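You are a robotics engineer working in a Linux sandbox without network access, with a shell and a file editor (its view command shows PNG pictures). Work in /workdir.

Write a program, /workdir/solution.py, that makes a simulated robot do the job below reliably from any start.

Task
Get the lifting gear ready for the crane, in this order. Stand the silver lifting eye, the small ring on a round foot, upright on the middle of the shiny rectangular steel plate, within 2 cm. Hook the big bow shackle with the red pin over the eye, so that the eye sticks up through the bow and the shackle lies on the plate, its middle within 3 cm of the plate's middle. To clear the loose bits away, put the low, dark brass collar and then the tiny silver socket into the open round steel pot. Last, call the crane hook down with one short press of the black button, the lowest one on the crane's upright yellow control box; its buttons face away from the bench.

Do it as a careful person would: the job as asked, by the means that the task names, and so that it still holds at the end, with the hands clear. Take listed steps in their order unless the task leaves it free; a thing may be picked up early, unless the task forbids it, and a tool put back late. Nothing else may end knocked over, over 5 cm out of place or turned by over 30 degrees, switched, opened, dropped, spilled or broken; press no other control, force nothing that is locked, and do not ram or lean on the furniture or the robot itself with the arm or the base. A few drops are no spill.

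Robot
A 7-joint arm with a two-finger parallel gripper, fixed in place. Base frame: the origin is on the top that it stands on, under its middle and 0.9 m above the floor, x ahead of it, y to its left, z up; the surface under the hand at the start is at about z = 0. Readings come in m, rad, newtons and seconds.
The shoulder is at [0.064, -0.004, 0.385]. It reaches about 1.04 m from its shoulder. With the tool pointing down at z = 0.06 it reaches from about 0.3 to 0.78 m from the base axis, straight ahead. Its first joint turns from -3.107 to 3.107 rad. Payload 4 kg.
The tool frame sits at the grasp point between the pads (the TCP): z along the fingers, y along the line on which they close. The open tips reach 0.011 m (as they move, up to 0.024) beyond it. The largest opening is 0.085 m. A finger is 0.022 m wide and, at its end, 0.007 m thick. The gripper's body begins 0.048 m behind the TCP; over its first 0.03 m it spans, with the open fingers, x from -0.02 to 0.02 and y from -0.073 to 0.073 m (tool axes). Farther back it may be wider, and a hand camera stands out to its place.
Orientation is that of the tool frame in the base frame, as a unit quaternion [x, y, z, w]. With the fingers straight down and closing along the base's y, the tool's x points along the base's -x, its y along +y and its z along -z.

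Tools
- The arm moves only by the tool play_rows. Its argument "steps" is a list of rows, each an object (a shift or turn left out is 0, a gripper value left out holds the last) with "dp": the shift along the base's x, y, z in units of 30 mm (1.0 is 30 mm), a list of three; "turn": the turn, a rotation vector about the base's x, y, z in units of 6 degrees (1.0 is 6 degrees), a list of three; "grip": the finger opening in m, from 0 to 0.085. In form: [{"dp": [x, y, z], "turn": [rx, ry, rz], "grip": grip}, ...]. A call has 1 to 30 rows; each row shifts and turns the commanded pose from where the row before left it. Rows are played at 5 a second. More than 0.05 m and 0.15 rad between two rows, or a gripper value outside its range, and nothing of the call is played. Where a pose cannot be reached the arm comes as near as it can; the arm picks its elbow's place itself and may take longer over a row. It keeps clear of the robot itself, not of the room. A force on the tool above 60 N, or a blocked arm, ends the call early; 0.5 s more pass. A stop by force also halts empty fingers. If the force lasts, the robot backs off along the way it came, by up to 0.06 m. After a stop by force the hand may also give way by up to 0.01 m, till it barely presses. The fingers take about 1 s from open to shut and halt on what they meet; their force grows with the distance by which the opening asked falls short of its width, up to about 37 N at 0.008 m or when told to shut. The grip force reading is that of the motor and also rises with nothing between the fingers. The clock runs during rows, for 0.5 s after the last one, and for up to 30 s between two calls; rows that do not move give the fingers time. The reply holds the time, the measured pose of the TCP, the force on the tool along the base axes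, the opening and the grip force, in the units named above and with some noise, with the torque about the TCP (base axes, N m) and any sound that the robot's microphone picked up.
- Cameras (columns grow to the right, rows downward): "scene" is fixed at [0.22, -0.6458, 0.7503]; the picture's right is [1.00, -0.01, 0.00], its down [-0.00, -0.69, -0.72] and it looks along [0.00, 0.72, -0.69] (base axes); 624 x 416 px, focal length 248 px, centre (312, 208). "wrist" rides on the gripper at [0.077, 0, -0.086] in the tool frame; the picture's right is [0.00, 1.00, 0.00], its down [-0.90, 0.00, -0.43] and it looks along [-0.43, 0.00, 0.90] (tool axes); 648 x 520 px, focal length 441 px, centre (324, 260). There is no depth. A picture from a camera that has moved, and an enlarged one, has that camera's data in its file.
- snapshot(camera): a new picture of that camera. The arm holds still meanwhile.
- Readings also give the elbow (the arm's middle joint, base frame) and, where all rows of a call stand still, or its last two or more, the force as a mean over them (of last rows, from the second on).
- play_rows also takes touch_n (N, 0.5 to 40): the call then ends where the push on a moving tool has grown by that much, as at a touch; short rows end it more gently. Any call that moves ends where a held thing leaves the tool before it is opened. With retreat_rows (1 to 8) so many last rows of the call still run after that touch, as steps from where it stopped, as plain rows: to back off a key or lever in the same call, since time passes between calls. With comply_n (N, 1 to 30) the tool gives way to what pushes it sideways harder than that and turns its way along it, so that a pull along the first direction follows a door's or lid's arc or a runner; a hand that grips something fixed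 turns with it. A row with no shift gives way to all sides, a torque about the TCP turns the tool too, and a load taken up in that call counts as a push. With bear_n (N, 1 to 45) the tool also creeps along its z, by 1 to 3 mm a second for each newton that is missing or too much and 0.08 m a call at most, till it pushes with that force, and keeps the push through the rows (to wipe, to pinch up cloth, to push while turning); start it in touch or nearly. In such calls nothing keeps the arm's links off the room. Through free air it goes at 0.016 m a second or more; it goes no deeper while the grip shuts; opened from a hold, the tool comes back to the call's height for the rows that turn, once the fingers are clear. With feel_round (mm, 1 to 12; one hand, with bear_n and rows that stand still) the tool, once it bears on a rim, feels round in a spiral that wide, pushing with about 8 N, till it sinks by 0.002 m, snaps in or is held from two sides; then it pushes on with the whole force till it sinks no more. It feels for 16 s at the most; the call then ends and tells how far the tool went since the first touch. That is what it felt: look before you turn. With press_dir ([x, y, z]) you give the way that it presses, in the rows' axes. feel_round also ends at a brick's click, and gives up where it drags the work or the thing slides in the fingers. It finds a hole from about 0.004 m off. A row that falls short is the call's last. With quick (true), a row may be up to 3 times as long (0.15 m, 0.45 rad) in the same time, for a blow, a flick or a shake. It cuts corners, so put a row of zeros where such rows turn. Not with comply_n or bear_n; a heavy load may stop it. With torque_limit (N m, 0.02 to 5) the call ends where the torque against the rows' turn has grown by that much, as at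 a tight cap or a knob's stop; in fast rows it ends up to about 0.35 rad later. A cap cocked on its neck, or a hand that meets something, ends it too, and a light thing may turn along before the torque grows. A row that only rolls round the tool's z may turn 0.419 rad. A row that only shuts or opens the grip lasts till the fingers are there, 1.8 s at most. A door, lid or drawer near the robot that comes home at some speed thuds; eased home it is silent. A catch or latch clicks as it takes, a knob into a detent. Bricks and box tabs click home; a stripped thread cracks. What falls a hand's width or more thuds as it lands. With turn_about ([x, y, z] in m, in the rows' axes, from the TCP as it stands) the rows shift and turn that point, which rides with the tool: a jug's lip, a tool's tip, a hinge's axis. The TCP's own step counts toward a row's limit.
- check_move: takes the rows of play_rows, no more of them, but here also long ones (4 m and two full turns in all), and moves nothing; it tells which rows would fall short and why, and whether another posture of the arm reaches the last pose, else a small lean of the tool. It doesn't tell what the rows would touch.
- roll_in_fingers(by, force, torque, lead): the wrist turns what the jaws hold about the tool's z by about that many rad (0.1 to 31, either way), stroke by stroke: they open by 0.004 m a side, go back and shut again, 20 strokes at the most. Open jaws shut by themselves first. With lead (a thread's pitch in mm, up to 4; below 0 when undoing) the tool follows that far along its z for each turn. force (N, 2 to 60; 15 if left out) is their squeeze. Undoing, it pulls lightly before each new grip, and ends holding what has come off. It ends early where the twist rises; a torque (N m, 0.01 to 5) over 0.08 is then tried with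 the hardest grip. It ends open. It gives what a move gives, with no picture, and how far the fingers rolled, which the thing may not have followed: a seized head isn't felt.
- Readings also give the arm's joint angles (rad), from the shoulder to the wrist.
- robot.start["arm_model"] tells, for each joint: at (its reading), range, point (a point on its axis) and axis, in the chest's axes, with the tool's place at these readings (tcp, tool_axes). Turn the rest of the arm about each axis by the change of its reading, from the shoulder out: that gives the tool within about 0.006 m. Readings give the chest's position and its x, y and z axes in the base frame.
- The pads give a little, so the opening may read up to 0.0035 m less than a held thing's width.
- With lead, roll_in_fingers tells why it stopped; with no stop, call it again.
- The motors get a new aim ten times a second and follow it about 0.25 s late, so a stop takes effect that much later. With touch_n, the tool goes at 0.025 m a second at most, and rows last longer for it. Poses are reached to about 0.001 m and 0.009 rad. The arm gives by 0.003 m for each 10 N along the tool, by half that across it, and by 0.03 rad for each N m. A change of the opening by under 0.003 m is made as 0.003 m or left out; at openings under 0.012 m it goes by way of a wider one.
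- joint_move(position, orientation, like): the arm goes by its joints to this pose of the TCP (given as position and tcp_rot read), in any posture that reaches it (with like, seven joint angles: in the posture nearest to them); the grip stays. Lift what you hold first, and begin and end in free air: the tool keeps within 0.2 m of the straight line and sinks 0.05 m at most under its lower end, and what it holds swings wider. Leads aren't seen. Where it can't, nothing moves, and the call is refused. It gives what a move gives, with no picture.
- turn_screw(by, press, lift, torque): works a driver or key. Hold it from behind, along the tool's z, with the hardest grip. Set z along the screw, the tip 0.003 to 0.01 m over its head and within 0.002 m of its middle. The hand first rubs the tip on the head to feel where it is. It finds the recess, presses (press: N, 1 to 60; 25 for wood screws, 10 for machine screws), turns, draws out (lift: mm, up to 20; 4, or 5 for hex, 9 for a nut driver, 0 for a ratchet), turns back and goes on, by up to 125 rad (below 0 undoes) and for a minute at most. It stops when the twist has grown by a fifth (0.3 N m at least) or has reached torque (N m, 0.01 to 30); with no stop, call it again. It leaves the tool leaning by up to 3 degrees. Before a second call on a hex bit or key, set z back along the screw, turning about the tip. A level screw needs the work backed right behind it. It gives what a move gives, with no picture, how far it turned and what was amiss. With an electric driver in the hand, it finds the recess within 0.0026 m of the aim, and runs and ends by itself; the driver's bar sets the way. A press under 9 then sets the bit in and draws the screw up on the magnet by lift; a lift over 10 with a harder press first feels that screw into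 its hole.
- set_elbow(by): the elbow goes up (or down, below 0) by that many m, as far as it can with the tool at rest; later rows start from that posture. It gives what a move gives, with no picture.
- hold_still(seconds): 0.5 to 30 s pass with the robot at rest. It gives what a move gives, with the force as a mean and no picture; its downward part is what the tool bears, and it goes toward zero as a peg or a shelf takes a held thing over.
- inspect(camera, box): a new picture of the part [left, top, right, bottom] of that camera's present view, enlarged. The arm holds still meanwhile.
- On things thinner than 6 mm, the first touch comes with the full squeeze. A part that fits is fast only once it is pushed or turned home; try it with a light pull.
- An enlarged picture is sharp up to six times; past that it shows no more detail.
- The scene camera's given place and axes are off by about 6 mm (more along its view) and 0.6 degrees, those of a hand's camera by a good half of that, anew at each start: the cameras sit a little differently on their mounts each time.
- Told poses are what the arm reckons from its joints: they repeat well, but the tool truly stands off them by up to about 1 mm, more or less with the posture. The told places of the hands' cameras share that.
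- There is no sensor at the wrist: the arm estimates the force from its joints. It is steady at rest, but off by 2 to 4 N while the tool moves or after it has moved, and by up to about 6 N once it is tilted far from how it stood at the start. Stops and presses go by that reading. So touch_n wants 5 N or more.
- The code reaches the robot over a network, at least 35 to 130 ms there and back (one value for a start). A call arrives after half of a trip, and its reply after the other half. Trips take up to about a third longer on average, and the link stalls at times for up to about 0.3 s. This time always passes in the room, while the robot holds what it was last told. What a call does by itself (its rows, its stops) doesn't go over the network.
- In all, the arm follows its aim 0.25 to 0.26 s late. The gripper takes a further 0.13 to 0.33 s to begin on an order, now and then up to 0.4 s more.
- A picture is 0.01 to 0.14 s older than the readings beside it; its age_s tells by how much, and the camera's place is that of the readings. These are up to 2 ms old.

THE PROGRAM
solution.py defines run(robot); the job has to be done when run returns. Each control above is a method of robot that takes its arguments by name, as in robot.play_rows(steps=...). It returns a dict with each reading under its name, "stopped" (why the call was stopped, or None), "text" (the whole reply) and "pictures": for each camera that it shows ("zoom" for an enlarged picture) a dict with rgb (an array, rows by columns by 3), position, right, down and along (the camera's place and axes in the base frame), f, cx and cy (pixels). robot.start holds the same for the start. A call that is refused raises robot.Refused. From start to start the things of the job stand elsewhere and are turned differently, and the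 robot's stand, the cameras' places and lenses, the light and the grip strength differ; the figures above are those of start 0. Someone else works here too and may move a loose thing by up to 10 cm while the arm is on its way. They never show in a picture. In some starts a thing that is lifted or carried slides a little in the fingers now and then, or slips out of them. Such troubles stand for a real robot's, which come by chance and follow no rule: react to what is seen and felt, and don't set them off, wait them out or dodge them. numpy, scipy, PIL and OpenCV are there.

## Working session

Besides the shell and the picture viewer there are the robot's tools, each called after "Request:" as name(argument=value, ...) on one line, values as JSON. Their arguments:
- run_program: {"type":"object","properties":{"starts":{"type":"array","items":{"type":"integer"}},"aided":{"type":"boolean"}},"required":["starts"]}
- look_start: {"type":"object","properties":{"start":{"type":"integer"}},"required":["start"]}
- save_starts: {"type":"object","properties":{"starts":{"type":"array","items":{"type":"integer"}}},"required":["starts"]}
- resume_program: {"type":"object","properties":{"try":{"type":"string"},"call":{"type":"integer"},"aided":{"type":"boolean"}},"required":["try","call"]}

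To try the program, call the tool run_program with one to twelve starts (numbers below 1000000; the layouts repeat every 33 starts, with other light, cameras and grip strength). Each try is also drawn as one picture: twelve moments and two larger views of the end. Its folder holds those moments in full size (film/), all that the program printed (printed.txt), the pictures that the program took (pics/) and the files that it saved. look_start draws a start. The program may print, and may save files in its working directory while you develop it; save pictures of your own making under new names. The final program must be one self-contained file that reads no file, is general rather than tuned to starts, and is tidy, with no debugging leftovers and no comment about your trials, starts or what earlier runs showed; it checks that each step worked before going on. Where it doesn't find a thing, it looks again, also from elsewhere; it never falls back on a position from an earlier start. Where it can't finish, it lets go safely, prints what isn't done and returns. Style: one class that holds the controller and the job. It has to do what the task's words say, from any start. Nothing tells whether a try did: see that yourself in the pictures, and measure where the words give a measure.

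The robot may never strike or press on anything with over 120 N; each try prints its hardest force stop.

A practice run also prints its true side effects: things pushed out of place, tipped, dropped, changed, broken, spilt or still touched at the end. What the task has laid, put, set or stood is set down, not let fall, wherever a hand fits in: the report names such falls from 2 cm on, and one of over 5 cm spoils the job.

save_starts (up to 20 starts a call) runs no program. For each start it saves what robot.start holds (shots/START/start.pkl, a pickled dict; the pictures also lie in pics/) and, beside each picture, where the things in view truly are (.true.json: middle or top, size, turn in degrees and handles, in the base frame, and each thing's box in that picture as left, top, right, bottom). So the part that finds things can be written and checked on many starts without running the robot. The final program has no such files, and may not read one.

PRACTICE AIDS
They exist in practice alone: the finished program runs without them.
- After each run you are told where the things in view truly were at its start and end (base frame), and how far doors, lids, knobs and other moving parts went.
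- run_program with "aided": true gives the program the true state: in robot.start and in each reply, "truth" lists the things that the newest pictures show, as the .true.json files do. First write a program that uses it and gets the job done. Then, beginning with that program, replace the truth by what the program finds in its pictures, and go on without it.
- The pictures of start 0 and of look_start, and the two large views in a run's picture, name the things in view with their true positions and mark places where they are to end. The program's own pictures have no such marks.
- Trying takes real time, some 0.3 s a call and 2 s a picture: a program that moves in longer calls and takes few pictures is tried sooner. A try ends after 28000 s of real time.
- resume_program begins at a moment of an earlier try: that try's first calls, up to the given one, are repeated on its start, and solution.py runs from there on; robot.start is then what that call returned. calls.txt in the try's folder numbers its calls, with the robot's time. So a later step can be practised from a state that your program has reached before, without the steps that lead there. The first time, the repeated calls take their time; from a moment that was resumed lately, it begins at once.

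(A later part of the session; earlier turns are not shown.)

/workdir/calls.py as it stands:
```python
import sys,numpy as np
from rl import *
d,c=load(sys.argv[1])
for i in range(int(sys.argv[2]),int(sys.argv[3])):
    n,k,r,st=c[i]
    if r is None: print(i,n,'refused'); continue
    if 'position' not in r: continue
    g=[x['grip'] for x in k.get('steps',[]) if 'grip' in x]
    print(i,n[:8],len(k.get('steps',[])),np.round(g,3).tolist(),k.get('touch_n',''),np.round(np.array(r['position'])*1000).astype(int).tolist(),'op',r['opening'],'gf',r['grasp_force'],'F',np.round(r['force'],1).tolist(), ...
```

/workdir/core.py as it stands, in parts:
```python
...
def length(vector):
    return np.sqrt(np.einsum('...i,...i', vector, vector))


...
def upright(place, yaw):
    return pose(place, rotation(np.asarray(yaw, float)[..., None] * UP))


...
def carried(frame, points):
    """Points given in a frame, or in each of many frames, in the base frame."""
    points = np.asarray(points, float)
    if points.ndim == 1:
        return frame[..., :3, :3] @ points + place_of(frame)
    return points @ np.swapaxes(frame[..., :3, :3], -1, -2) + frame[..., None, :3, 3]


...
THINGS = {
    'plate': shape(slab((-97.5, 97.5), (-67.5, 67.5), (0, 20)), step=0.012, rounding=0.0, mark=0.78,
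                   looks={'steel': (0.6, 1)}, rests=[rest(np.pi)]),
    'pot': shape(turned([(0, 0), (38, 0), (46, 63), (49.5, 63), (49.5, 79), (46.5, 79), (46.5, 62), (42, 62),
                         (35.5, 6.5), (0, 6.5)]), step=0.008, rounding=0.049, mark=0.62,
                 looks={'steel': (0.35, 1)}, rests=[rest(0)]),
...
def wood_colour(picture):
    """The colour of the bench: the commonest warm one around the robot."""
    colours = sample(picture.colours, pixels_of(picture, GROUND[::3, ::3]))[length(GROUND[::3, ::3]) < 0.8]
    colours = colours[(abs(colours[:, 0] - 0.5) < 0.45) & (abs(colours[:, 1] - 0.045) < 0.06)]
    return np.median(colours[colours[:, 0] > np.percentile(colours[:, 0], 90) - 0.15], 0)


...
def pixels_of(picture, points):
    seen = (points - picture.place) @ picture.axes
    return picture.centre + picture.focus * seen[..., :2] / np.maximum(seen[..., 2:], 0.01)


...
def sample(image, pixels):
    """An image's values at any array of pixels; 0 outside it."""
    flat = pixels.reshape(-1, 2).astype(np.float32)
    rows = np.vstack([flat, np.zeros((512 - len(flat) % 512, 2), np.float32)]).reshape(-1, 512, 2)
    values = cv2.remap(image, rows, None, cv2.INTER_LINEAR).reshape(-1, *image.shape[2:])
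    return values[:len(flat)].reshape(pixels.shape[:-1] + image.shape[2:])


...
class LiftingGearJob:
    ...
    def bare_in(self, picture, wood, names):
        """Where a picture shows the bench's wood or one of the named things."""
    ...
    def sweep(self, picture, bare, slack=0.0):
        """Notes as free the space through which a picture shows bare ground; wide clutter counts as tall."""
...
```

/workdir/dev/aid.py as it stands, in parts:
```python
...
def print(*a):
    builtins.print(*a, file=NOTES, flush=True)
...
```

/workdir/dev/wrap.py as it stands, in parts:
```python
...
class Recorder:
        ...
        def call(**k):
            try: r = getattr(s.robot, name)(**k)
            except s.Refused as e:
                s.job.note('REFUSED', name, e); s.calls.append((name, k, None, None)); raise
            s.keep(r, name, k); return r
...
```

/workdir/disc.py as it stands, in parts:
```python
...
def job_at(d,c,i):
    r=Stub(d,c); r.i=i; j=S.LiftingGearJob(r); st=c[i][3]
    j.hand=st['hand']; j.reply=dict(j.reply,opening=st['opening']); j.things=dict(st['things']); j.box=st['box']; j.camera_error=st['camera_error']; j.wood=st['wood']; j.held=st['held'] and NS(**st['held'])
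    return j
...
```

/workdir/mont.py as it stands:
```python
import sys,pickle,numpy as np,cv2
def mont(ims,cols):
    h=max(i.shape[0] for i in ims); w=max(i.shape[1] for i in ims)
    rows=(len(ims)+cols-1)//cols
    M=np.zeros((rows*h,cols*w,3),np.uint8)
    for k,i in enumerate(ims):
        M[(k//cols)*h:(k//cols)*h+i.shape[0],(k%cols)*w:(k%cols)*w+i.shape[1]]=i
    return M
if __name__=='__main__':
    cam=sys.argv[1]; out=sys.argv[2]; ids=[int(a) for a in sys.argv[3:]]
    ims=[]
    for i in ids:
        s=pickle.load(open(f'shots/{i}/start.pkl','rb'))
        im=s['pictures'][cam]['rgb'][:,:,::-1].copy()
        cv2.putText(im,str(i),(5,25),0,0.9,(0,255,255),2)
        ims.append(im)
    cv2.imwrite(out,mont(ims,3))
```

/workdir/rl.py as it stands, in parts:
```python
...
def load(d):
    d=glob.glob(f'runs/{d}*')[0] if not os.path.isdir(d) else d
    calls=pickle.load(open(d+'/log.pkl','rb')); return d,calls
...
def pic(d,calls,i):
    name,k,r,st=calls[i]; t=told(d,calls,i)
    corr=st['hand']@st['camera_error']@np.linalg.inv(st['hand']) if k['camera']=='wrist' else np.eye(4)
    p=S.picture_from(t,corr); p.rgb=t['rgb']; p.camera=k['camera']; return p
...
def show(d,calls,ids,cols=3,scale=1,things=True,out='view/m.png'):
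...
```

View /workdir/runs/026_start2021/film.png

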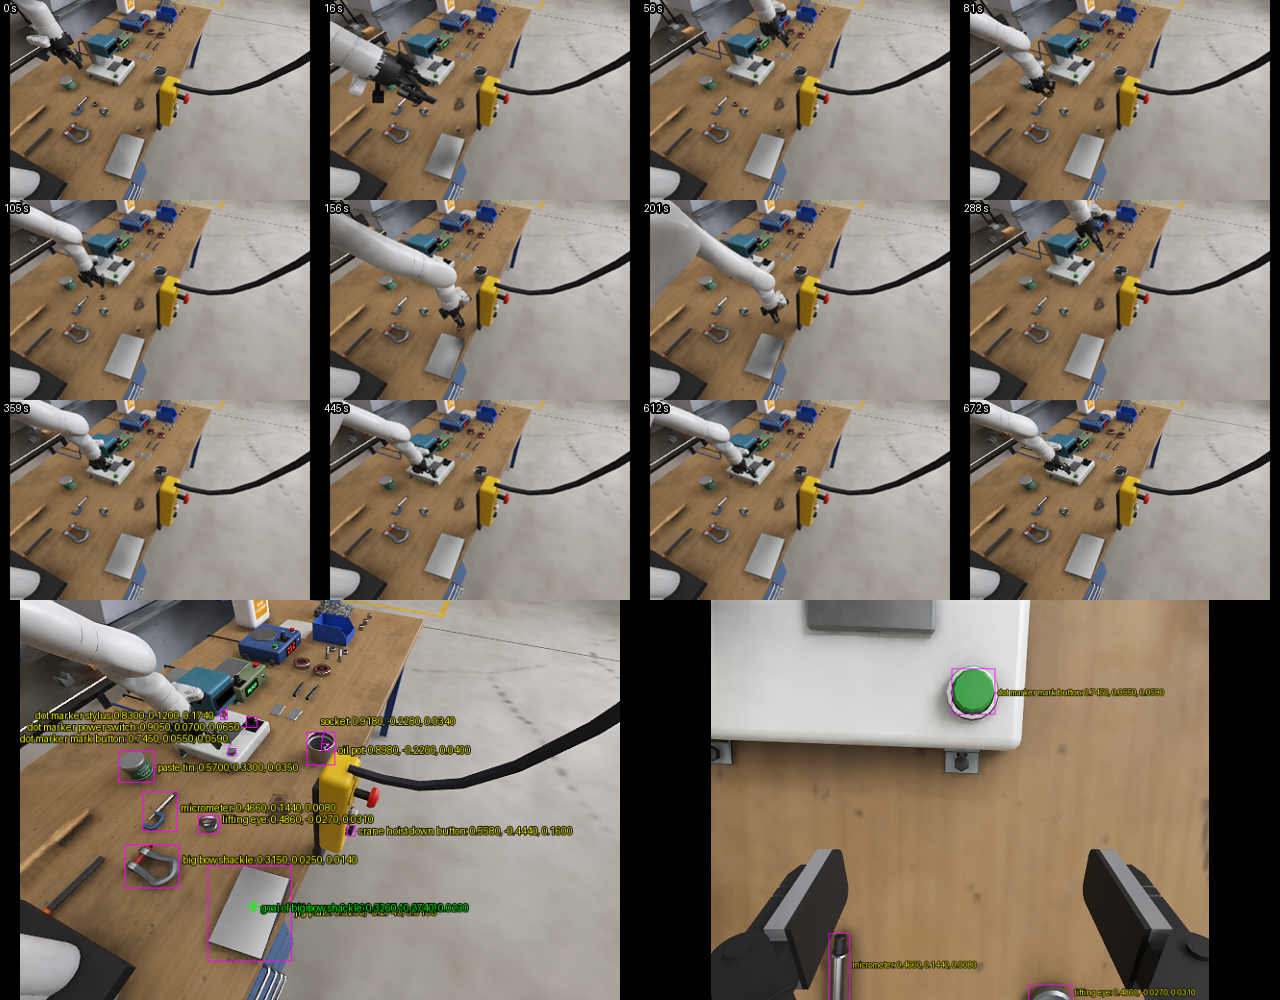

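```bash
cd /workdir && sed -n '105,200p' runs/026_start2021/notes.txt | cut -c1-160; sed -n 1,16p runs/026_start8/notes.txt | cut -c1-150
```

```text
156 t220 c41 look_at pot
159 t224 c41   confirm pot True 0.91/0.91   err [3, -1, 0] yaw 0 tilt 0/0
159 t224 c41 look_at socket
162 t228 c42   confirm socket True 0.57/0.61   err [2, -2, 1] yaw 0 tilt 90/90
162 t228 c42   plan plan_grasp [-0.0, 0.18, 0.0, 1.68]
162 t228 c42 grasp socket
163 t231 c43   plan plan_grasp [0.0, 0.18, 0.0, 1.54]
166 t234 c43   confirm socket True 0.67/0.67   err [1, -2, 1] yaw 0 tilt 90/90
170 t237 c44   confirm socket True 0.71/0.72   err [2, -1, 1] yaw 0 tilt 90/90
173 t245 c44   load socket  [-14, 0, 16] err [2, 0, 1] yaw 0 tilt 90/90 op 0.0191
173 t245 c44 bring pot
173 t245 c45   plan plan_release [-3.48, -0.61, -0.02, 0.02, 0.0, 0.06]
175 t256 c45   load socket  [-14, 0, 16] err [-1, 0, -1] yaw 0 tilt 135/134 op 0.0191
176 t256 c45   confirm pot True 0.85/0.85   err [1, 1, 0] yaw 0 tilt 0/0
178 t261 c45   width 0.0191 0.0191 29.9
178 t261 c45 let_go
179 t261 c45 MOVED socket [917, -219, 58] [918, -228, 34] 86.0 84
181 t266 c45 look_at pot socket
184 t272 c46   confirm pot True 0.91/0.91   err [2, -2, 0] yaw 0 tilt 0/0
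185 t272 c46   confirm socket True 0.08/0.36/0.57/0.46/0.29/0.45/0.41   err [7, -3, -16] yaw 0 tilt 98/84
185 t272 c46 put_in_pot socket
185 t272 c46 look_at pot
188 t275 c47   confirm pot True 0.91/0.91   err [2, -2, 0] yaw 0 tilt 0/0
188 t275 c47 look_at socket
191 t276 c48   confirm socket False 0.36/0.34/0.35/0.44/0.30/0.42/0.31/0.38/0.39/0.34/0.22/0.44   err [5, -4, -18] yaw 0 tilt 90/84
192 t276 c49   confirm socket False 0.43/0.38/0.44/0.38/0.45/0.40   err [-6, -2, -14] yaw 0 tilt 0/84
192 t276 c49 seek ['socket']
195 t280 c51   confirm socket False 0.37/0.38/0.33/0.34/0.51/0.40  leak 0.00 err [-11, 2, -19] yaw 0 tilt 90/84
198 t285 c52   confirm socket False 0.43/0.49/0.48/0.40/0.38/0.16   err [-189, 70, -25] yaw 0 tilt 90/84
201 t288 c55   confirm socket False 0.33/0.40/0.42/0.33/0.34/0.41   err [-3, -1, -18] yaw 0 tilt 90/84
204 t294 c58   confirm socket False 0.33/0.41/0.37/0.43/0.34/0.40   err [-419, 208, -25] yaw 0 tilt 90/84
205 t294 c58   confirm socket False 0.29/0.42/0.24/0.27/0.34/0.24   err [-375, 391, -25] yaw 0 tilt 90/84
206 t294 c58   confirm socket False 0.35/0.35/0.30/0.36/0.28/0.33   err [-414, 199, -25] yaw 0 tilt 90/84
209 t301 c61   confirm socket False 0.28/0.19/0.10/0.26/0.25/0.29   err [-625, 206, -20] yaw 0 tilt 0/84
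210 t301 c62   confirm socket False 0.29/0.17/0.09/0.29/0.26/0.27   err [-625, 206, -20] yaw 0 tilt 0/84
211 t301 c62   confirm socket False 0.39/0.44/0.33/0.54/0.20/0.41  leak 0.00 err [-677, -9, -5] yaw 0 tilt 90/84
212 t301 c63   confirm socket False 0.22/0.59/0.22/0.35/0.23/0.54/0.23/0.20/0.21/0.42/0.41  leak 0.00 err [-698, -19, -5] yaw 0 tilt 90/84
215 t308 c65   confirm socket False 0.38/0.32/0.51/0.42/0.38/0.39 LOOKS  err [-579, 493, -25] yaw 0 tilt 90/84
218 t314 c69   confirm socket True 0.47/0.49/0.60/0.37/0.34/0.50  leak 0.03 err [-216, 291, -19] yaw 0 tilt 120/84
221 t320 c69   confirm socket True 0.79/0.79   err [-217, 288, -25] yaw 0 tilt 90/84
221 t320 c70   plan plan_grasp [0.01, -0.18, 0.0, 2.92]
221 t320 c70 grasp socket
222 t322 c71   plan plan_grasp [0.01, -0.18, -0.0, 2.44]
226 t330 c71   confirm socket True 0.50/0.60   err [-223, 288, -25] yaw 0 tilt 90/84
227 t331 c72   plan plan_grasp [0.01, -0.17, 0.0, 2.27]
230 t333 c72   confirm socket True 0.57/0.57   err [-223, 289, -25] yaw 0 tilt 90/84
234 t336 c73   confirm socket True 0.53/0.53/0.56/0.50/0.56/0.48/0.45   err [-223, 287, -25] yaw 0 tilt 90/84
237 t342 c73 stopped stopped in row 6: the force on the tool passed its [-10.5, -1.7, 48.2]
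237 t343 c73 SETBACK the socket slipped out of the fingers
237 t343 c73 recover
239 t347 c73 put_in_pot socket
239 t347 c73 look_at pot
242 t354 c73   confirm pot True 0.90/0.90   err [2, -2, 0] yaw 0 tilt 0/0
242 t354 c73 trace socket
244 t354 c75   confirm socket False 0.35/0.26/0.35/0.38/0.39/0.41   err [-5, 1, -19] yaw 0 tilt 90/84
245 t354 c75   confirm socket False 0.34/0.39/0.38/0.37/0.39/0.37   err [-6, 0, -14] yaw 0 tilt 0/84
245 t354 c75 seek ['socket']
248 t359 c77   confirm socket True 0.75  leak 0.02 err [-216, 288, -25] yaw 0 tilt 90/84
248 t359 c77 put_in_pot socket
248 t359 c77 look_at pot
251 t364 c78   confirm pot True 0.90/0.90   err [2, -2, 0] yaw 0 tilt 0/0
251 t364 c78 look_at socket
254 t368 c78   confirm socket True 0.80/0.79   err [-217, 288, -25] yaw 0 tilt 90/84
254 t368 c79   plan plan_grasp [0.01, 0.24, 0.01, 2.31]
254 t368 c79 grasp socket
255 t370 c80   plan plan_grasp [0.01, 0.24, 0.0, 2.37]
258 t373 c80   confirm socket False 0.44/0.38/0.37/0.34/0.40/0.35/0.34   err [-216, 288, -25] yaw 0 tilt 90/84
258 t373 c81 look_at socket
261 t376 c82   confirm socket True 0.81/0.81   err [-217, 288, -25] yaw 0 tilt 90/84
262 t377 c83   plan plan_grasp [0.0, 0.23, 0.01, 2.2]
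265 t380 c83   confirm socket False 0.44/0.44/0.36/0.36/0.42/0.36/0.32   err [-216, 288, -25] yaw 0 tilt 90/84
266 t380 c85   confirm socket False 0.39/0.40/0.52/0.39/0.29/0.23  leak 0.02 err [-270, 375, -25] yaw 0 tilt 90/84
266 t380 c85 look_at socket
269 t384 c85   confirm socket True 0.81/0.81   err [-217, 288, -25] yaw 0 tilt 90/84
270 t386 c86   plan plan_grasp [0.01, 0.23, 0.0, 2.71]
273 t388 c86   confirm socket False 0.46/0.46/0.36/0.38/0.44/0.39/0.34   err [-217, 288, -25] yaw 0 tilt 90/84
274 t388 c88   confirm socket False 0.53/0.53/0.54/0.41/0.29/0.50  leak 0.00 err [-272, 376, -25] yaw 0 tilt 90/84
274 t388 c88 look_at socket
277 t392 c88   confirm socket True 0.82/0.81   err [-217, 288, -25] yaw 0 tilt 90/84
278 t393 c89   plan plan_grasp [0.01, 0.23, 0.0, 2.29]
281 t395 c89   confirm socket False 0.44/0.45/0.34/0.32/0.41/0.32/0.32   err [-216, 288, -25] yaw 0 tilt 90/84
282 t395 c91   confirm socket False 0.55/0.51/0.56/0.48/0.32/0.54  leak 0.00 err [-271, 375, -25] yaw 0 tilt 90/84
282 t395 c91 look_at socket
285 t398 c91   confirm socket True 0.81/0.80   err [-217, 288, -25] yaw 0 tilt 90/84
286 t399 c92   plan plan_grasp [0.01, 0.24, 0.01, 2.3]
289 t401 c92   confirm socket False 0.44/0.44/0.36/0.34/0.42/0.33/0.31   err [-216, 288, -25] yaw 0 tilt 90/84
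290 t401 c94   confirm socket False 0.43/0.39/0.39/0.36/0.39/0.40   err [-216, 288, -25] yaw 0 tilt 90/84
291 t401 c94   confirm socket False 0.46/0.47/0.38/0.53/0.23/0.16  leak 0.09 err [-340, 399, -25] yaw 0 tilt 90/84
291 t401 c94 look_at socket
294 t405 c95   confirm socket True 0.81/0.81   err [-217, 288, -25] yaw 0 tilt 90/84
294 t405 c95 SETBACK the socket does not keep still
294 t405 c95 recover
295 t407 c95 put_in_pot socket
295 t407 c95 look_at pot
298 t410 c95   confirm pot True 0.91/0.91   err [2, -2, 0] yaw 0 tilt 0/0
298 t410 c95 look_at socket
  0 t0 c0 get_bearings
  6 t10 c1   box scene True 0.72 [558, -438, 0] -0.3 err [0, 6, 0]
 10 t18 c1   box wrist True 0.83 [557, -445, 0] -1.6 err [-1, -2, 0]
 10 t18 c1 seek ['plate', 'pot', 'shackle', 'eye', 'collar', 'socket']
 13 t22 c2   confirm plate False 0.56   err [435, 389, 0] yaw 83 tilt 0/0
 14 t22 c4   confirm shackle True 0.85  leak 0.00 err [1, 0, 0] yaw -1 tilt 0/3
 15 t22 c6   confirm eye True 0.78  leak 0.00 err [1, 0, 0] yaw -0 tilt 0/0
 16 t22 c7   confirm collar True 0.82  leak 0.02 err [2, -1, 0] yaw 0 tilt 0/0
 17 t22 c7   confirm socket True 0.60  leak 0.00 err [-1, 0, 0] yaw 0 tilt 0/0
 22 t33 c9   confirm pot False 0.34   err [-315, 550, 0] yaw 0 tilt 0/0
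 24 t38 c10   confirm plate True 0.90  leak 0.00 err [0, 1, 0] yaw -0 tilt 0/0
 27 t41 c11   confirm pot False 0.37   err [-592, 247, 0] yaw 0 tilt 0/0
 69 t135 c22 SETBACK the pot is not to be seen
 69 t135 c22 recover
 70 t137 c22 look_at pot
 70 t137 c22 seek ['pot']
```

```bash
cd /workdir && cat dev/p2_vision.py; cat rl.py
```

```text
# ---------------------------------------------------------------- pictures

EDGE_CONTRAST = 0.025
BENEFIT_OF_DOUBT = 0.1
LEAK_LIMIT = 0.1
LEANS = 0.35 * np.array([(0, 0, 0), (1, 0, 0), (-1, 0, 0), (0, 1, 0), (0, -1, 0), (0, 0, 1), (0, 0, -1)])
HUE_TINT_LIGHT = np.float32([[1, -1 / 2, 1 / 3], [0, 1, 1 / 3], [-1, -1 / 2, 1 / 3]])
CELL = 0.005
CLUTTER_PROBES, CLUTTER_TOPS = (0.003, 0.022, 0.045), np.array([0.02, 0.045, 0.07, 0.27])
GROUND = np.dstack([*np.meshgrid(*[np.arange(-220, 221) * CELL] * 2), np.zeros((441, 441))])


def picture_from(told, correction=np.eye(4)):
    """A picture with its camera; the correction moves that from its told pose to its true one."""
    camera = correction @ pose(told['position'], np.column_stack([told['right'], told['down'], told['along']]))
    logs = np.log(told['rgb'].astype(np.float32) + 12)
    return SimpleNamespace(
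        logs=logs, colours=cv2.GaussianBlur(logs, None, 0.7) @ HUE_TINT_LIGHT, place=place_of(camera),
        axes=camera[:3, :3], focus=told['f'], centre=np.array([told['cx'], told['cy']]) - 0.5,
        size=np.array(logs.shape[1::-1]), clear=np.ones(logs.shape[:2], np.uint8), fields={})


def wood_colour(picture):
    """The colour of the bench: the commonest warm one around the robot."""
    colours = sample(picture.colours, pixels_of(picture, GROUND[::3, ::3]))[length(GROUND[::3, ::3]) < 0.8]
    colours = colours[(abs(colours[:, 0] - 0.5) < 0.45) & (abs(colours[:, 1] - 0.045) < 0.06)]
    return np.median(colours[colours[:, 0] > np.percentile(colours[:, 0], 90) - 0.15], 0)


def stuffs(picture, wood):
    """Masks of what the picture shows, told apart by how their colours differ from the wood's."""
    hue, tint, light = np.moveaxis(picture.colours - wood, -1, 0)
    plain = (abs(tint) < 0.13) & (light > -0.9)
    masks = {'wood': plain & (abs(hue) < 0.27), 'steel': plain & (abs(hue + 0.52) < 0.25), 'dark': light < -0.9,
             'red': tint < -0.22, 'yellow': (hue > 0.5) & (tint > 0.33)}
    return {stuff: np.float32(mask & (picture.clear > 0)) for stuff, mask in masks.items()}


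def pixels_of(picture, points):
    seen = (points - picture.place) @ picture.axes
    return picture.centre + picture.focus * seen[..., :2] / np.maximum(seen[..., 2:], 0.01)


def zoom_at(picture, point):
    """Pixels per metre at a point."""
    return picture.focus / max((point - picture.place) @ picture.axes[:, 2], 0.01)


def sample(image, pixels):
    """An image's values at any array of pixels; 0 outside it."""
    flat = pixels.reshape(-1, 2).astype(np.float32)
    rows = np.vstack([flat, np.zeros((512 - len(flat) % 512, 2), np.float32)]).reshape(-1, 512, 2)
    values = cv2.remap(image, rows, None, cv2.INTER_LINEAR).reshape(-1, *image.shape[2:])
    return values[:len(flat)].reshape(pixels.shape[:-1] + image.shape[2:])


def cover(picture, frame, balls):
    """Marks what lies behind the hull of some balls, given in a frame, as hidden."""
    circle = level(np.arange(8) * np.pi / 4) @ picture.axes.T
    rims = pixels_of(picture, carried(frame, balls[:, :3])[:, None] + balls[:, 3, None, None] * circle)
    cv2.fillConvexPoly(picture.clear, cv2.convexHull(rims.reshape(-1, 2).astype(np.int32)), 0)


def silhouette(picture, body, frame, border=0.0):
    mask = np.zeros_like(picture.clear)
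    for triangle in np.int32(pixels_of(picture, carried(frame, body.mesh)) * 8):
        cv2.fillConvexPoly(mask, triangle, 1, shift=3)
    return cv2.distanceTransform(1 - mask, cv2.DIST_L2, 3) <= border * zoom_at(picture, place_of(frame))


def looks_right(picture, wood, body, frame):
    """Whether the picture has the body's colours where the body would be."""
    inside, masks = silhouette(picture, body, frame) & (picture.clear > 0), stuffs(picture, wood)
    return inside.any() and all(low <= masks[stuff][inside].mean() <= high for stuff, (low, high) in body.looks.items())


def shrunk(mask, border):
    return cv2.distanceTransform(np.uint8(mask), cv2.DIST_L2, 3) > border


def edge_field(picture, blur):
    """The edges at a blur (in pixels): cosine and sine of twice their angle, and what is in view."""
    octave = max(0, round(2 * np.log2(blur)))
    if octave not in picture.fields:
        size = np.maximum(picture.size / 2 ** (max(octave - 1, 0) / 2), 8).astype(int)
        sigma = 2 ** (min(octave, 1) / 2)
        smooth = cv2.GaussianBlur(cv2.resize(picture.logs, size, interpolation=cv2.INTER_AREA), None, sigma)
        right, down = (cv2.Scharr(smooth, cv2.CV_32F, *way) * (sigma / 32) for way in ((1, 0), (0, 1)))
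        xx, xy, yy = (right * right).sum(-1), (right * down).sum(-1), (down * down).sum(-1)
        clear = cv2.erode(cv2.resize(picture.clear, size, interpolation=cv2.INTER_NEAREST), np.ones((5, 5)))
        field = np.dstack([xx - yy, 2 * xy]) / (xx + yy + EDGE_CONTRAST ** 2)[..., None]
        field = np.dstack([cv2.GaussianBlur(field, None, 0.6 * sigma), np.ones_like(xx)]) * clear[..., None]
        picture.fields[octave] = field, size / picture.size
    return picture.fields[octave]


def hidden(mesh, camera, points):
    """Which of the points a mesh hides from a camera."""
    corners, rays = mesh - camera, points - camera
    planes = np.cross(corners, np.roll(corners, 1, 1))
    planes = np.float32(planes / ((planes[:, 0] * corners[:, 1]).sum(-1)[:, None, None] + 1e-20))
    shares = planes.reshape(-1, 3) @ np.float32(rays * (1 - 0.002 / length(rays)[:, None])).T
    first, second, third = shares[::3], shares[1::3], shares[2::3]
    return ((first > 0) & (second > 0) & (third > 0) & (first + second + third > 1)).any(0)


def outline(picture, body, frame, screens=()):
    """Points on the edges that a body shows to the camera, with the edges' normals and weights."""
    camera = carried(np.linalg.inv(frame), picture.place)
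    facing = np.einsum('efi,ei->ef', body.faces, body.points - camera) > 0
    rim = facing[:, 0] != facing[:, 1]
    chosen = np.flatnonzero(rim | body.sharp)
    chosen = chosen[~hidden(body.mesh, camera, body.points[chosen])]
    points = body.points[chosen]
    steps = np.diff(pixels_of(picture, carried(frame, np.stack([points, points + body.spans[chosen]]))), axis=0)[0]
    weights = length(steps) * np.where(rim[chosen], 1, 0.6)
    weights /= weights.sum() + 1e-9
    for mesh in screens:
        weights[hidden(mesh, picture.place, carried(frame, points))] = 0
    return points, bearing(steps) + np.pi / 2, weights


def response(picture, pixels, normals, blur):
    """How clearly the picture shows an edge with that normal at each pixel, and whether that is in view."""
    field, scale = edge_field(picture, blur)
    found = sample(field, (pixels + 0.5) * scale - 0.5)
    return found[..., 0] * np.cos(2 * normals) + found[..., 1] * np.sin(2 * normals), found[..., 2]


def agreement(picture, edges, frames, blur):
    """How well the picture bears out these edges at each pose: about 1 if fully, 0 by chance."""
    points, normals, weights = edges
    shown, in_view = response(picture, pixels_of(picture, carried(frames, points)), normals, blur)
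    return shown @ weights / np.maximum(in_view @ weights * 0.85 + 0.15, 0.6)


def leak(picture, bare, body, frame):
    """The share of a body's rim at which the picture shows neither an edge nor bare ground beside it."""
    points, normals, weights = outline(picture, body, frame)
    pixels, reach = pixels_of(picture, carried(frame, points)), body.step * zoom_at(picture, place_of(frame))
    shown, in_view = response(picture, pixels, normals, 0.2 * reach)
    beside = pixels + np.multiply.outer([-1, 1], level(normals)[:, :2]) * (reach + 1)
    outside = (sample(np.uint8(~silhouette(picture, body, frame)) & picture.clear, beside) > 0) & (in_view > 0.5)
    leaking = (outside & (sample(bare, beside) < 0.5)).any(0) & (shown < 0.3)
    return weights @ leaking / (weights @ outside.any(0) + 1e-9)


def own_agreement(picture, body, frame, others):
    """The agreement of a body's edges if those behind or along the other (body, frame) pairs count for nothing."""
    points, normals, weights = outline(picture, body, frame)
    points, zoom = carried(frame, points), zoom_at(picture, place_of(frame))
    pixels = pixels_of(picture, points)
    shown, in_view = response(picture, pixels, normals, 0.1 * body.step * zoom)
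    for other, there in others:
        theirs, across, _ = outline(picture, other, there)
        apart = (pixels[:, None] - pixels_of(picture, carried(there, theirs))) / zoom
        shared = ((abs((apart * level(across)[:, :2]).sum(-1)) < 0.003) & (length(apart) < 0.003 + other.step / 2)
                  & (np.cos(2 * (normals[:, None] - across)) > 0.8))
        shown[shared.any(1) | hidden(carried(there, other.mesh), picture.place, points)] = 0
    return shown @ weights / max(in_view @ weights, 0.6)


def fit(pictures, body, frame, play, coarse, fine, axes=np.eye(3), screens=(), grounded=False):
    """Moves a body, by about play along and about the axes, onto its edges; returns its pose and score.

    Many poses are tried on edges blurred by coarse; the best few are drawn onto ever finer ones.
    A grounded body keeps its lowest point at the same height.
    """
    play, middle = np.array(play, float), carried(frame, body.middle)
    zooms = [zoom_at(picture, middle) for picture in pictures]

    def moved(changes):
        changes = changes * play
        frames = pose(middle + changes[..., :3] @ axes.T, rotation(changes[..., 3:] @ axes.T)) @ pose(-middle) @ frame
        return shifted(frames, (bottom(body, frame) - bottom(body, frames))[..., None] * UP) if grounded else frames

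    def views_at(change):
        return [(picture, outline(picture, body, moved(change), screens), zoom)
                for picture, zoom in zip(pictures, zooms)]

    def score(views, changes, blur):
        return np.mean([agreement(picture, edges, moved(changes), blur * zoom) for picture, edges, zoom in views], 0)

    def draw(views, change, blur):
        frames, rows, misses = moved(change + np.vstack([np.zeros(6), 0.01 * np.eye(6)])), [], []
        for picture, (points, normals, weights), zoom in views:
            pixels, across = pixels_of(picture, carried(frames, points)), level(normals)[:, :2]
            reach, offsets = max(blur * zoom, 1), np.linspace(-3, 3, 13)
            shown = response(picture, pixels[0] + reach * offsets[:, None, None] * across, normals, reach)[0]
            pull = np.maximum(shown.T, 0) ** 2 * np.exp(-offsets ** 2 / 8)
            trust = np.sqrt(400 * weights * pull.max(1))
            rows.append(trust[:, None] * ((pixels[1:] - pixels[0]) * across).sum(-1).T * 100 / reach)
            misses.append(trust * 1.5 * (pull @ offsets) / (pull.sum(1) + 1e-6))
        rows, misses = np.vstack(rows + [np.eye(6)]), np.hstack(misses + [-change])
        return np.clip(change + np.linalg.solve(rows.T @ rows, rows.T @ misses), -1.5, 1.5)

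    spread = play * np.repeat([1, body.size.max() / 3], 3) / coarse
    pool = RANDOM.uniform(-1, 1, (int(min(np.prod(np.maximum(1.5 * spread, 1)), 4000)) + 20, 6))
    pool[0] = 0
    scores, results = score(views_at(pool[0]), pool, coarse), []
    while len(results) < 4 and scores.max() > -1:
        change = pool[scores.argmax()] * (play > 0)
        scores[length((pool - change) * spread) < 3] = -1
        for blur in np.geomspace(coarse, fine, 3):
            views = views_at(change)
            for _ in range(3):
                change = draw(views, change, blur)
        results.append((moved(change), score(views, change, fine)))
    return max(results, key=lambda result: result[1])


def scan(picture, bare, body, lying, places):
    """The likeliest few poses of a resting body among many places, by its edges and the bare ground around it."""
    yaws = np.arange(0, lying.period + 1e-6, 2.5 * body.step / body.size.max())
    turns, scores = upright(np.zeros(3), yaws) @ lying.frame, np.zeros((len(places), len(yaws)))
    tiles = np.floor(places / (0.04 + 0.4 * body.step / body.size[2])) @ [1000, 1, 0]
    for members in (np.flatnonzero(tiles == tile) for tile in np.unique(tiles)):
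        middle = places[members].mean(0)
        reach = body.step * zoom_at(picture, middle)
        for column, turn in enumerate(turns):
            frames = shifted(turn, places[members])
            points, normals, weights = outline(picture, body, shifted(turn, middle))
            ways = np.int32(normals % np.pi * 2)
            weights = weights / np.sqrt(np.bincount(ways, weights)[ways] + 1e-9)
            few = np.searchsorted(np.cumsum(weights), np.linspace(0, weights.sum(), 60, endpoint=False))
            edges = points[few], normals[few], np.full(60, 1 / 60)
            corners, outward = pixels_of(picture, carried(frames, body.hull)), level(np.arange(16) * np.pi / 8)[:, :2]
            rim = corners[:, (corners[0] @ outward.T).argmax(0)]
            in_view = sample(picture.clear, rim).mean(-1) > 0.65
            around = sample(bare + 1 - picture.clear, rim + 1.5 * reach * outward).mean(-1)
            scores[members, column] = in_view * (agreement(picture, edges, frames, reach / 2) + 0.6 * (around - 1))
    frames = []
    while len(frames) < 4 and scores.max(initial=0) > 0.15:
        row, column = np.unravel_index(scores.argmax(), scores.shape)
        frames.append(shifted(turns[column], places[row]))
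        scores[length(places - places[row]) < 0.6 * body.size[1]] = 0
    return frames


def box_in(picture):
    """The control box's frame, from its yellow and from the bench's edge behind it, or None."""
    masks, places = stuffs(picture, wood_colour(picture)), GROUND[::2, ::2].reshape(-1, 1, 3)
    aside = level(bearing(places - picture.place) + np.pi / 2)

    def yellow(offsets):
        across, height = np.array(offsets).T[..., None]
        return sample(masks['yellow'], pixels_of(picture, places + across * aside + height * UP)).mean(-1)

    heights = np.linspace(0.095, 0.375, 12)
    scores = (yellow([(across, height) for across in (-0.025, 0, 0.025) for height in heights])
              - yellow([(across, height) for across in (-0.06, 0.06) for height in heights[::2]])
              - yellow([(0, 0.03), (0, 0.05), (0, 0.42), (0, 0.44)]))
    if scores.max() < 0.3:
        return None
    middle = places[scores.argmax(), 0]
    beyond = 1 - np.maximum(masks['wood'], cv2.dilate(masks['yellow'], np.ones((25, 25))))
    strip = np.array([(along, across, 0) for along in np.linspace(-1.1, 1.1, 80) for across in (0.008, 0.02, 0.04)])

    def cost(parameters):
        edge = upright(middle + level(parameters[:, 0] + np.pi / 2) * parameters[:, 1:], parameters[:, 0])
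        inside, outside = (pixels_of(picture, carried(edge, strip * [1, side, 1])) for side in (1, -1))
        return -(sample(masks['wood'], inside) * sample(beyond, outside)).mean(-1)

    yaw = search(cost, [bearing(middle) - 0.3, -0.08], [bearing(middle) + 1.5, 0.14], count=600)[0]
    return upright(middle, yaw) @ pose([0, -0.04, 0])
"""Helpers to load a logged run."""
import pickle,glob,numpy as np,cv2,os
import core as S
from mont import mont
def load(d):
    d=glob.glob(f'runs/{d}*')[0] if not os.path.isdir(d) else d
    calls=pickle.load(open(d+'/log.pkl','rb')); return d,calls
def told(d,calls,i,cam=None):
    name,k,r,st=calls[i]; cam=cam or list(r['pictures'])[0]
    files=[f for f in sorted(glob.glob(f'{d}/pics/*.png')) if '/000_' not in f]; ids=[j for j,c in enumerate(calls) if j and c[2] and c[2]['pictures']]
    p=dict(r['pictures'][cam]); p['rgb']=cv2.imread(files[ids.index(i)] if i else f'{d}/pics/000_{cam}.png')[:,:,::-1].copy(); return p
def pic(d,calls,i):
    name,k,r,st=calls[i]; t=told(d,calls,i)
    corr=st['hand']@st['camera_error']@np.linalg.inv(st['hand']) if k['camera']=='wrist' else np.eye(4)
    p=S.picture_from(t,corr); p.rgb=t['rgb']; p.camera=k['camera']; return p
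def draw(im,p,body,frame,col=(0,0,255)):
    pts,_,_=S.outline(p,body,frame)
    for q in S.pixels_of(p,S.carried(frame,pts)): cv2.circle(im,(int(round(q[0])),int(round(q[1]))),1,col,-1)
def show(d,calls,ids,cols=3,scale=1,things=True,out='view/m.png'):
    ims=[]
    for i in ids:
        while not (calls[i][2] and calls[i][2]['pictures']): i-=1
        p=pic(d,calls,i); im=p.rgb[:,:,::-1].copy(); st=calls[min(i+1,len(calls)-1)][3] or calls[i][3]
        if things:
            for n,f in st['things'].items(): draw(im,p,S.THINGS[n],f)
            if st['held']: draw(im,p,S.THINGS[st['held']['name']],st['hand']@st['held']['frame'],(0,255,0))
            if st['box'] is not None: draw(im,p,S.BOX,st['box'],(255,0,0))
        cv2.putText(im,str(i),(5,25),0,0.8,(0,255,255),2); ims.append(cv2.resize(im,None,fx=scale,fy=scale,interpolation=cv2.INTER_AREA))
    cv2.imwrite(out,mont(ims,cols))
if __name__=='__main__':
    import sys
    d,c=load(sys.argv[1]); ids=[int(a) for a in sys.argv[2:] if a.isdigit()]
    show(d,c,ids,cols=min(len(ids),3) if len(ids)!=4 else 2,scale=1 if len(ids)<=4 else 0.7,things='raw' not in sys.argv)
```

```bash
cd /workdir && python rl.py 026_start2021 185 191 218 221 230 234 && python calls.py runs/026_start2021 234 239 | cut -c1-420
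```

```text
235 play_row 5 [] 10 [691, 60, 27] op 0.0435 gf 0.1 F [1.0, 0.6, 0.7]  
236 play_row 1 [0.0]  [692, 60, 27] op 0.0275 gf 29.9 F [1.0, 3.5, 0.9]  
237 play_row 9 []  [702, 57, 73] op 0.0 gf 21.4 F [-10.5, -1.7, 48.2] stopped in row 6: the force on the tool  
238 hold_sti 0 []  [703, 56, 73] op 0.0 gf 21.8 F [0.0, -0.2, 3.6]  
```

View /workdir/view/m.png

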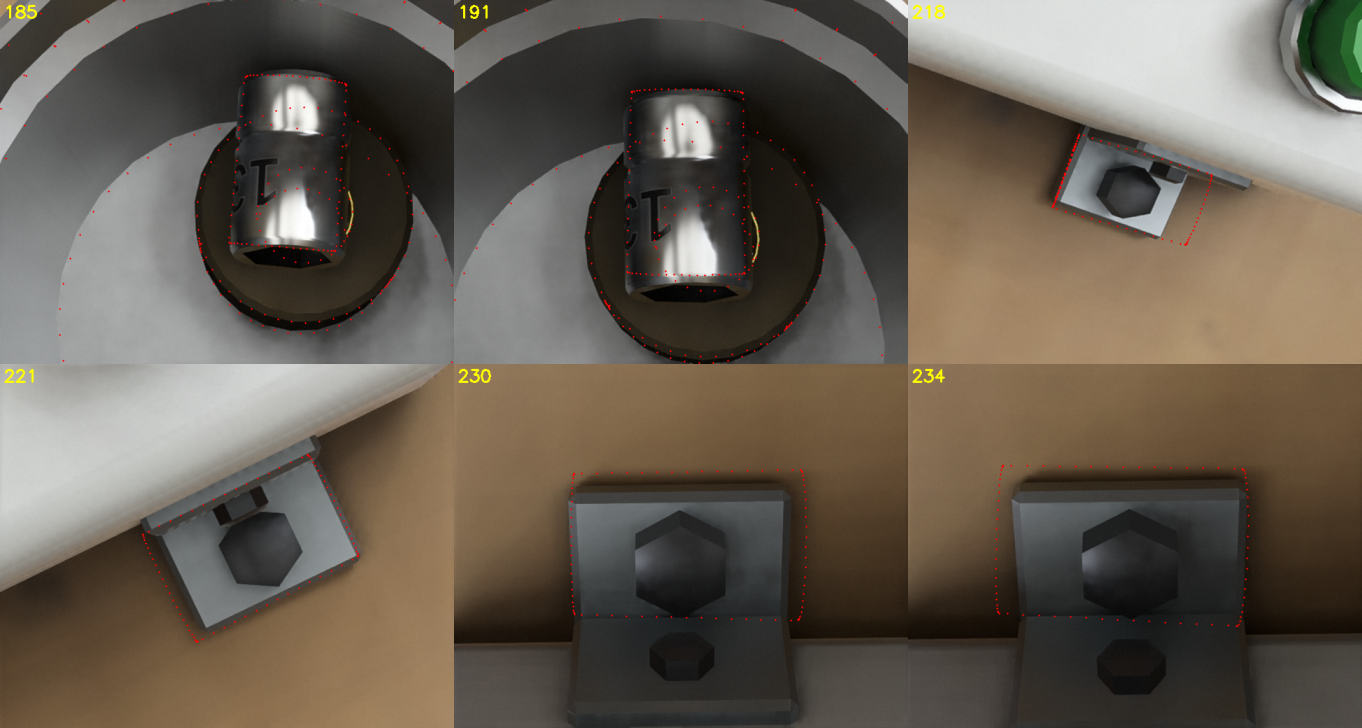

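```bash
cd /workdir && export OMP_NUM_THREADS=1 OPENBLAS_NUM_THREADS=1 && sed -n 16,22p runs/026_start8/notes.txt | cut -c1-140; python - <<'E'
import rl, core as S, numpy as np, cv2
d,c=rl.load('026_start8'); pot=S.upright([0.891,-0.219,0],0); ids=[]
for i,(n,k,r,st) in enumerate(c[:76]):
    if n=='snapshot' and k['camera']=='wrist':
        p=rl.pic(d,c,i); px=S.pixels_of(p,S.carried(pot,S.THINGS['pot'].hull)); sh=S.sample(p.clear,px).mean()
        if sh>0: print(i,'%.2f'%sh,px.mean(0).round(),p.place.round(2)); ids.append(i)
rl.show(d,c,ids[:6],cols=3,scale=0.65,things=False)
E
```

```text
 70 t137 c22 seek ['pot']
 79 t147 c25   confirm pot False 0.40/0.43/0.43/0.33/0.41/0.44   err [-568, 221, 0] yaw 0 tilt 0/0
 86 t162 c26   confirm pot True 0.86  leak 0.00 err [-3, 1, 0] yaw 0 tilt 0/0
 89 t165 c27   confirm pot True 0.89/0.89   err [-3, 0, 0] yaw 0 tilt 0/0
 89 t165 c27 look_at collar
 92 t169 c27   confirm collar True 0.70/0.79   err [-2, -1, 0] yaw 0 tilt 0/0
 92 t169 c27 grasp collar
2 1.00 [345. 454.] [ 0.41 -0.25  0.46]
10 1.00 [548. 129.] [ 0.27 -0.22  0.44]
19 0.75 [ 28. 167.] [ 0.64 -0.08  0.46]
29 1.00 [ 79. 412.] [ 0.58 -0.3   0.46]
35 0.81 [600. 124.] [0.84 0.04 0.46]
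59 0.88 [575. 325.] [ 0.8  -0.05  0.34]
61 0.06 [219. -86.] [ 0.73 -0.29  0.34]
67 0.31 [677. 206.] [0.85 0.07 0.44]
74 0.38 [-22. 397.] [ 0.68 -0.36  0.31]
```

View /workdir/view/m.png

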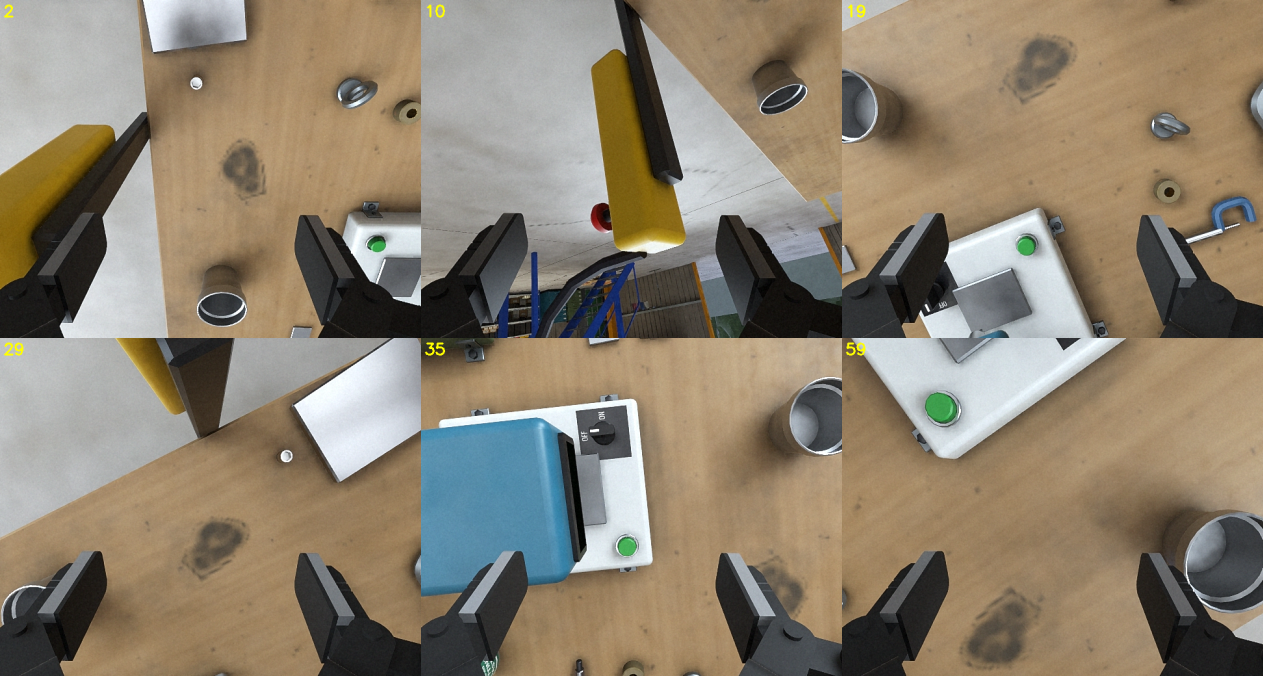

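```bash
cd /workdir && export OMP_NUM_THREADS=1 OPENBLAS_NUM_THREADS=1 && cat disc.py | head -40; cat > swept.py <<'E'
"""Replays the sweeps of a logged run up to a call."""
import sys,re,numpy as np,cv2,core as S,rl,disc
from mont import mont
def swept(d,c,upto):
    un=None; cl=None
    for i,(n,k,r,st) in enumerate(c[:upto]):
        if n!='snapshot' or not r: continue
        nxt=next((x[3] for x in c[i+1:] if x[3] and x[0]!='inspect'),st)
        j=disc.job_at(d,c,i); j.box=next(x[3]['box'] for x in c[i:] if x[3] and x[3]['box'] is not None)
        if un is not None: j.unswept=un
        p=disc.covered(j,rl.pic(d,c,i)) if hasattr(disc,'covered') else rl.pic(d,c,i)
        if k['camera']=='scene': j.things={}; j.sweep(p,j.bare_in(p,S.wood_colour(p),()),0.025)
        elif st['wood'] is not None:
            j.things=dict(nxt['things']); j.sweep(p,j.bare_in(p,st['wood'],j.things))
        un,cl=j.unswept,j.clutter
    return un,cl
if __name__=='__main__':
    ims=[]
    for run in sys.argv[1:]:
        d,c=rl.load(run); at=[int(l.split()[0]) for l in open(d+'/notes.txt') if 'grasp socket' in l or 'grasp eye' in l]
        for a in (at[0],at[-1]):
            un,cl=swept(d,c,a); im=np.dstack([np.uint8(cl[...,0]>0)*200+30]*3); im[abs(S.length(S.GROUND)-0.9)<0.003]=(0,0,255)
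            im=im[::-1,200:].copy(); cv2.putText(im,run[-6:]+' %d'%a,(3,15),0,0.45,(255,0,0),1); ims.append(im)
    cv2.imwrite('view/m.png',mont(ims,6))
E
ls runs | grep 023
```

```text
"""Offline: stage-one discovery on the wide wrist pictures of logged aided runs."""
import sys,time
from rl import *
from types import SimpleNamespace as NS
NAMES = {'plate': 'jig plate', 'eye': 'lifting eye', 'shackle': 'big bow shackle', 'pot': 'oil pot', 'collar': 'brass collar', 'socket': 'socket'}
class Stub:
    def __init__(s,d,c): s.d,s.c,s.i=d,c,0; s.start=c[0][2]
    def snapshot(s,camera): return {'pictures':{camera:told(s.d,s.c,s.i)}}
    def inspect(s,camera,box): return {'pictures':{'zoom':told(s.d,s.c,s.i)}}
def job_at(d,c,i):
    r=Stub(d,c); r.i=i; j=S.LiftingGearJob(r); st=c[i][3]
    j.hand=st['hand']; j.reply=dict(j.reply,opening=st['opening']); j.things=dict(st['things']); j.box=st['box']; j.camera_error=st['camera_error']; j.wood=st['wood']; j.held=st['held'] and NS(**st['held'])
    return j
def truth_at(c,i):
    T={}
    for k in list(range(len(c)-1,i,-1))+list(range(i+1)):
        for t in (c[k][2] or {}).get('truth') or []: T[t['name']]=t
    return T
if __name__=='__main__':
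  for run in sys.argv[2:]:
    d,c=load(run); last=None
    for i,(name,k,r,st) in enumerate(c):
        if name!='snapshot' or k['camera']!='wrist' or st['wood'] is None or st['held'] or st['hand'][2,3]<0.2: continue
        j=job_at(d,c,i); p=j.take_picture(); T=truth_at(c,i); j.things={}
        if sys.argv[1]=='upset': j.upset={'eye','socket','collar'}
        out=[]
        for n in S.THINGS:
            if NAMES[n] not in T: continue
            ctr=np.array(T[NAMES[n]]['centre']); b=S.THINGS[n]
            tf=S.upright(ctr-[0,0,b.size[2]/2],np.radians(T[NAMES[n]]['yaw']))
            vis=S.sample(p.clear,S.pixels_of(p,S.carried(tf,b.hull))).mean()
            C=j.candidates(p,n); bare=j.bare_in(p,j.wood,())
            s=''.join('T' if S.length((S.carried(f,b.middle)-ctr)[:2])<0.015 else 'f' for f in C)
            if 'f' in s or (vis>0.9 and 'T' not in s): out.append('%s(%.1f):%s'%(n,vis,s)+''.join(' [%s %.2f]'%(np.round(S.carried(np.linalg.inv(j.box),S.place_of(f))[:2],2),S.leak(p,bare,b,f)) for f,x in zip(C[:2],s) if x=='f'))
        print(run,i,*out,flush=True)
023_start2013
023_start2014
023_start2015
023_start2016
023_start2017
023_start2018
023_start2020
023_start2021
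023_start2022
023_start2027
023_start2032
023_start2045
```

```bash
cd /workdir && export OMP_NUM_THREADS=1 OPENBLAS_NUM_THREADS=1 && sed -i "s/p=disc.covered.*/p=j.take_picture(k['camera'])/" swept.py && python swept.py 023_start2013 023_start2015 023_start2017 023_start2020 023_start2027 023_start2045
```

```text
(no output)
```

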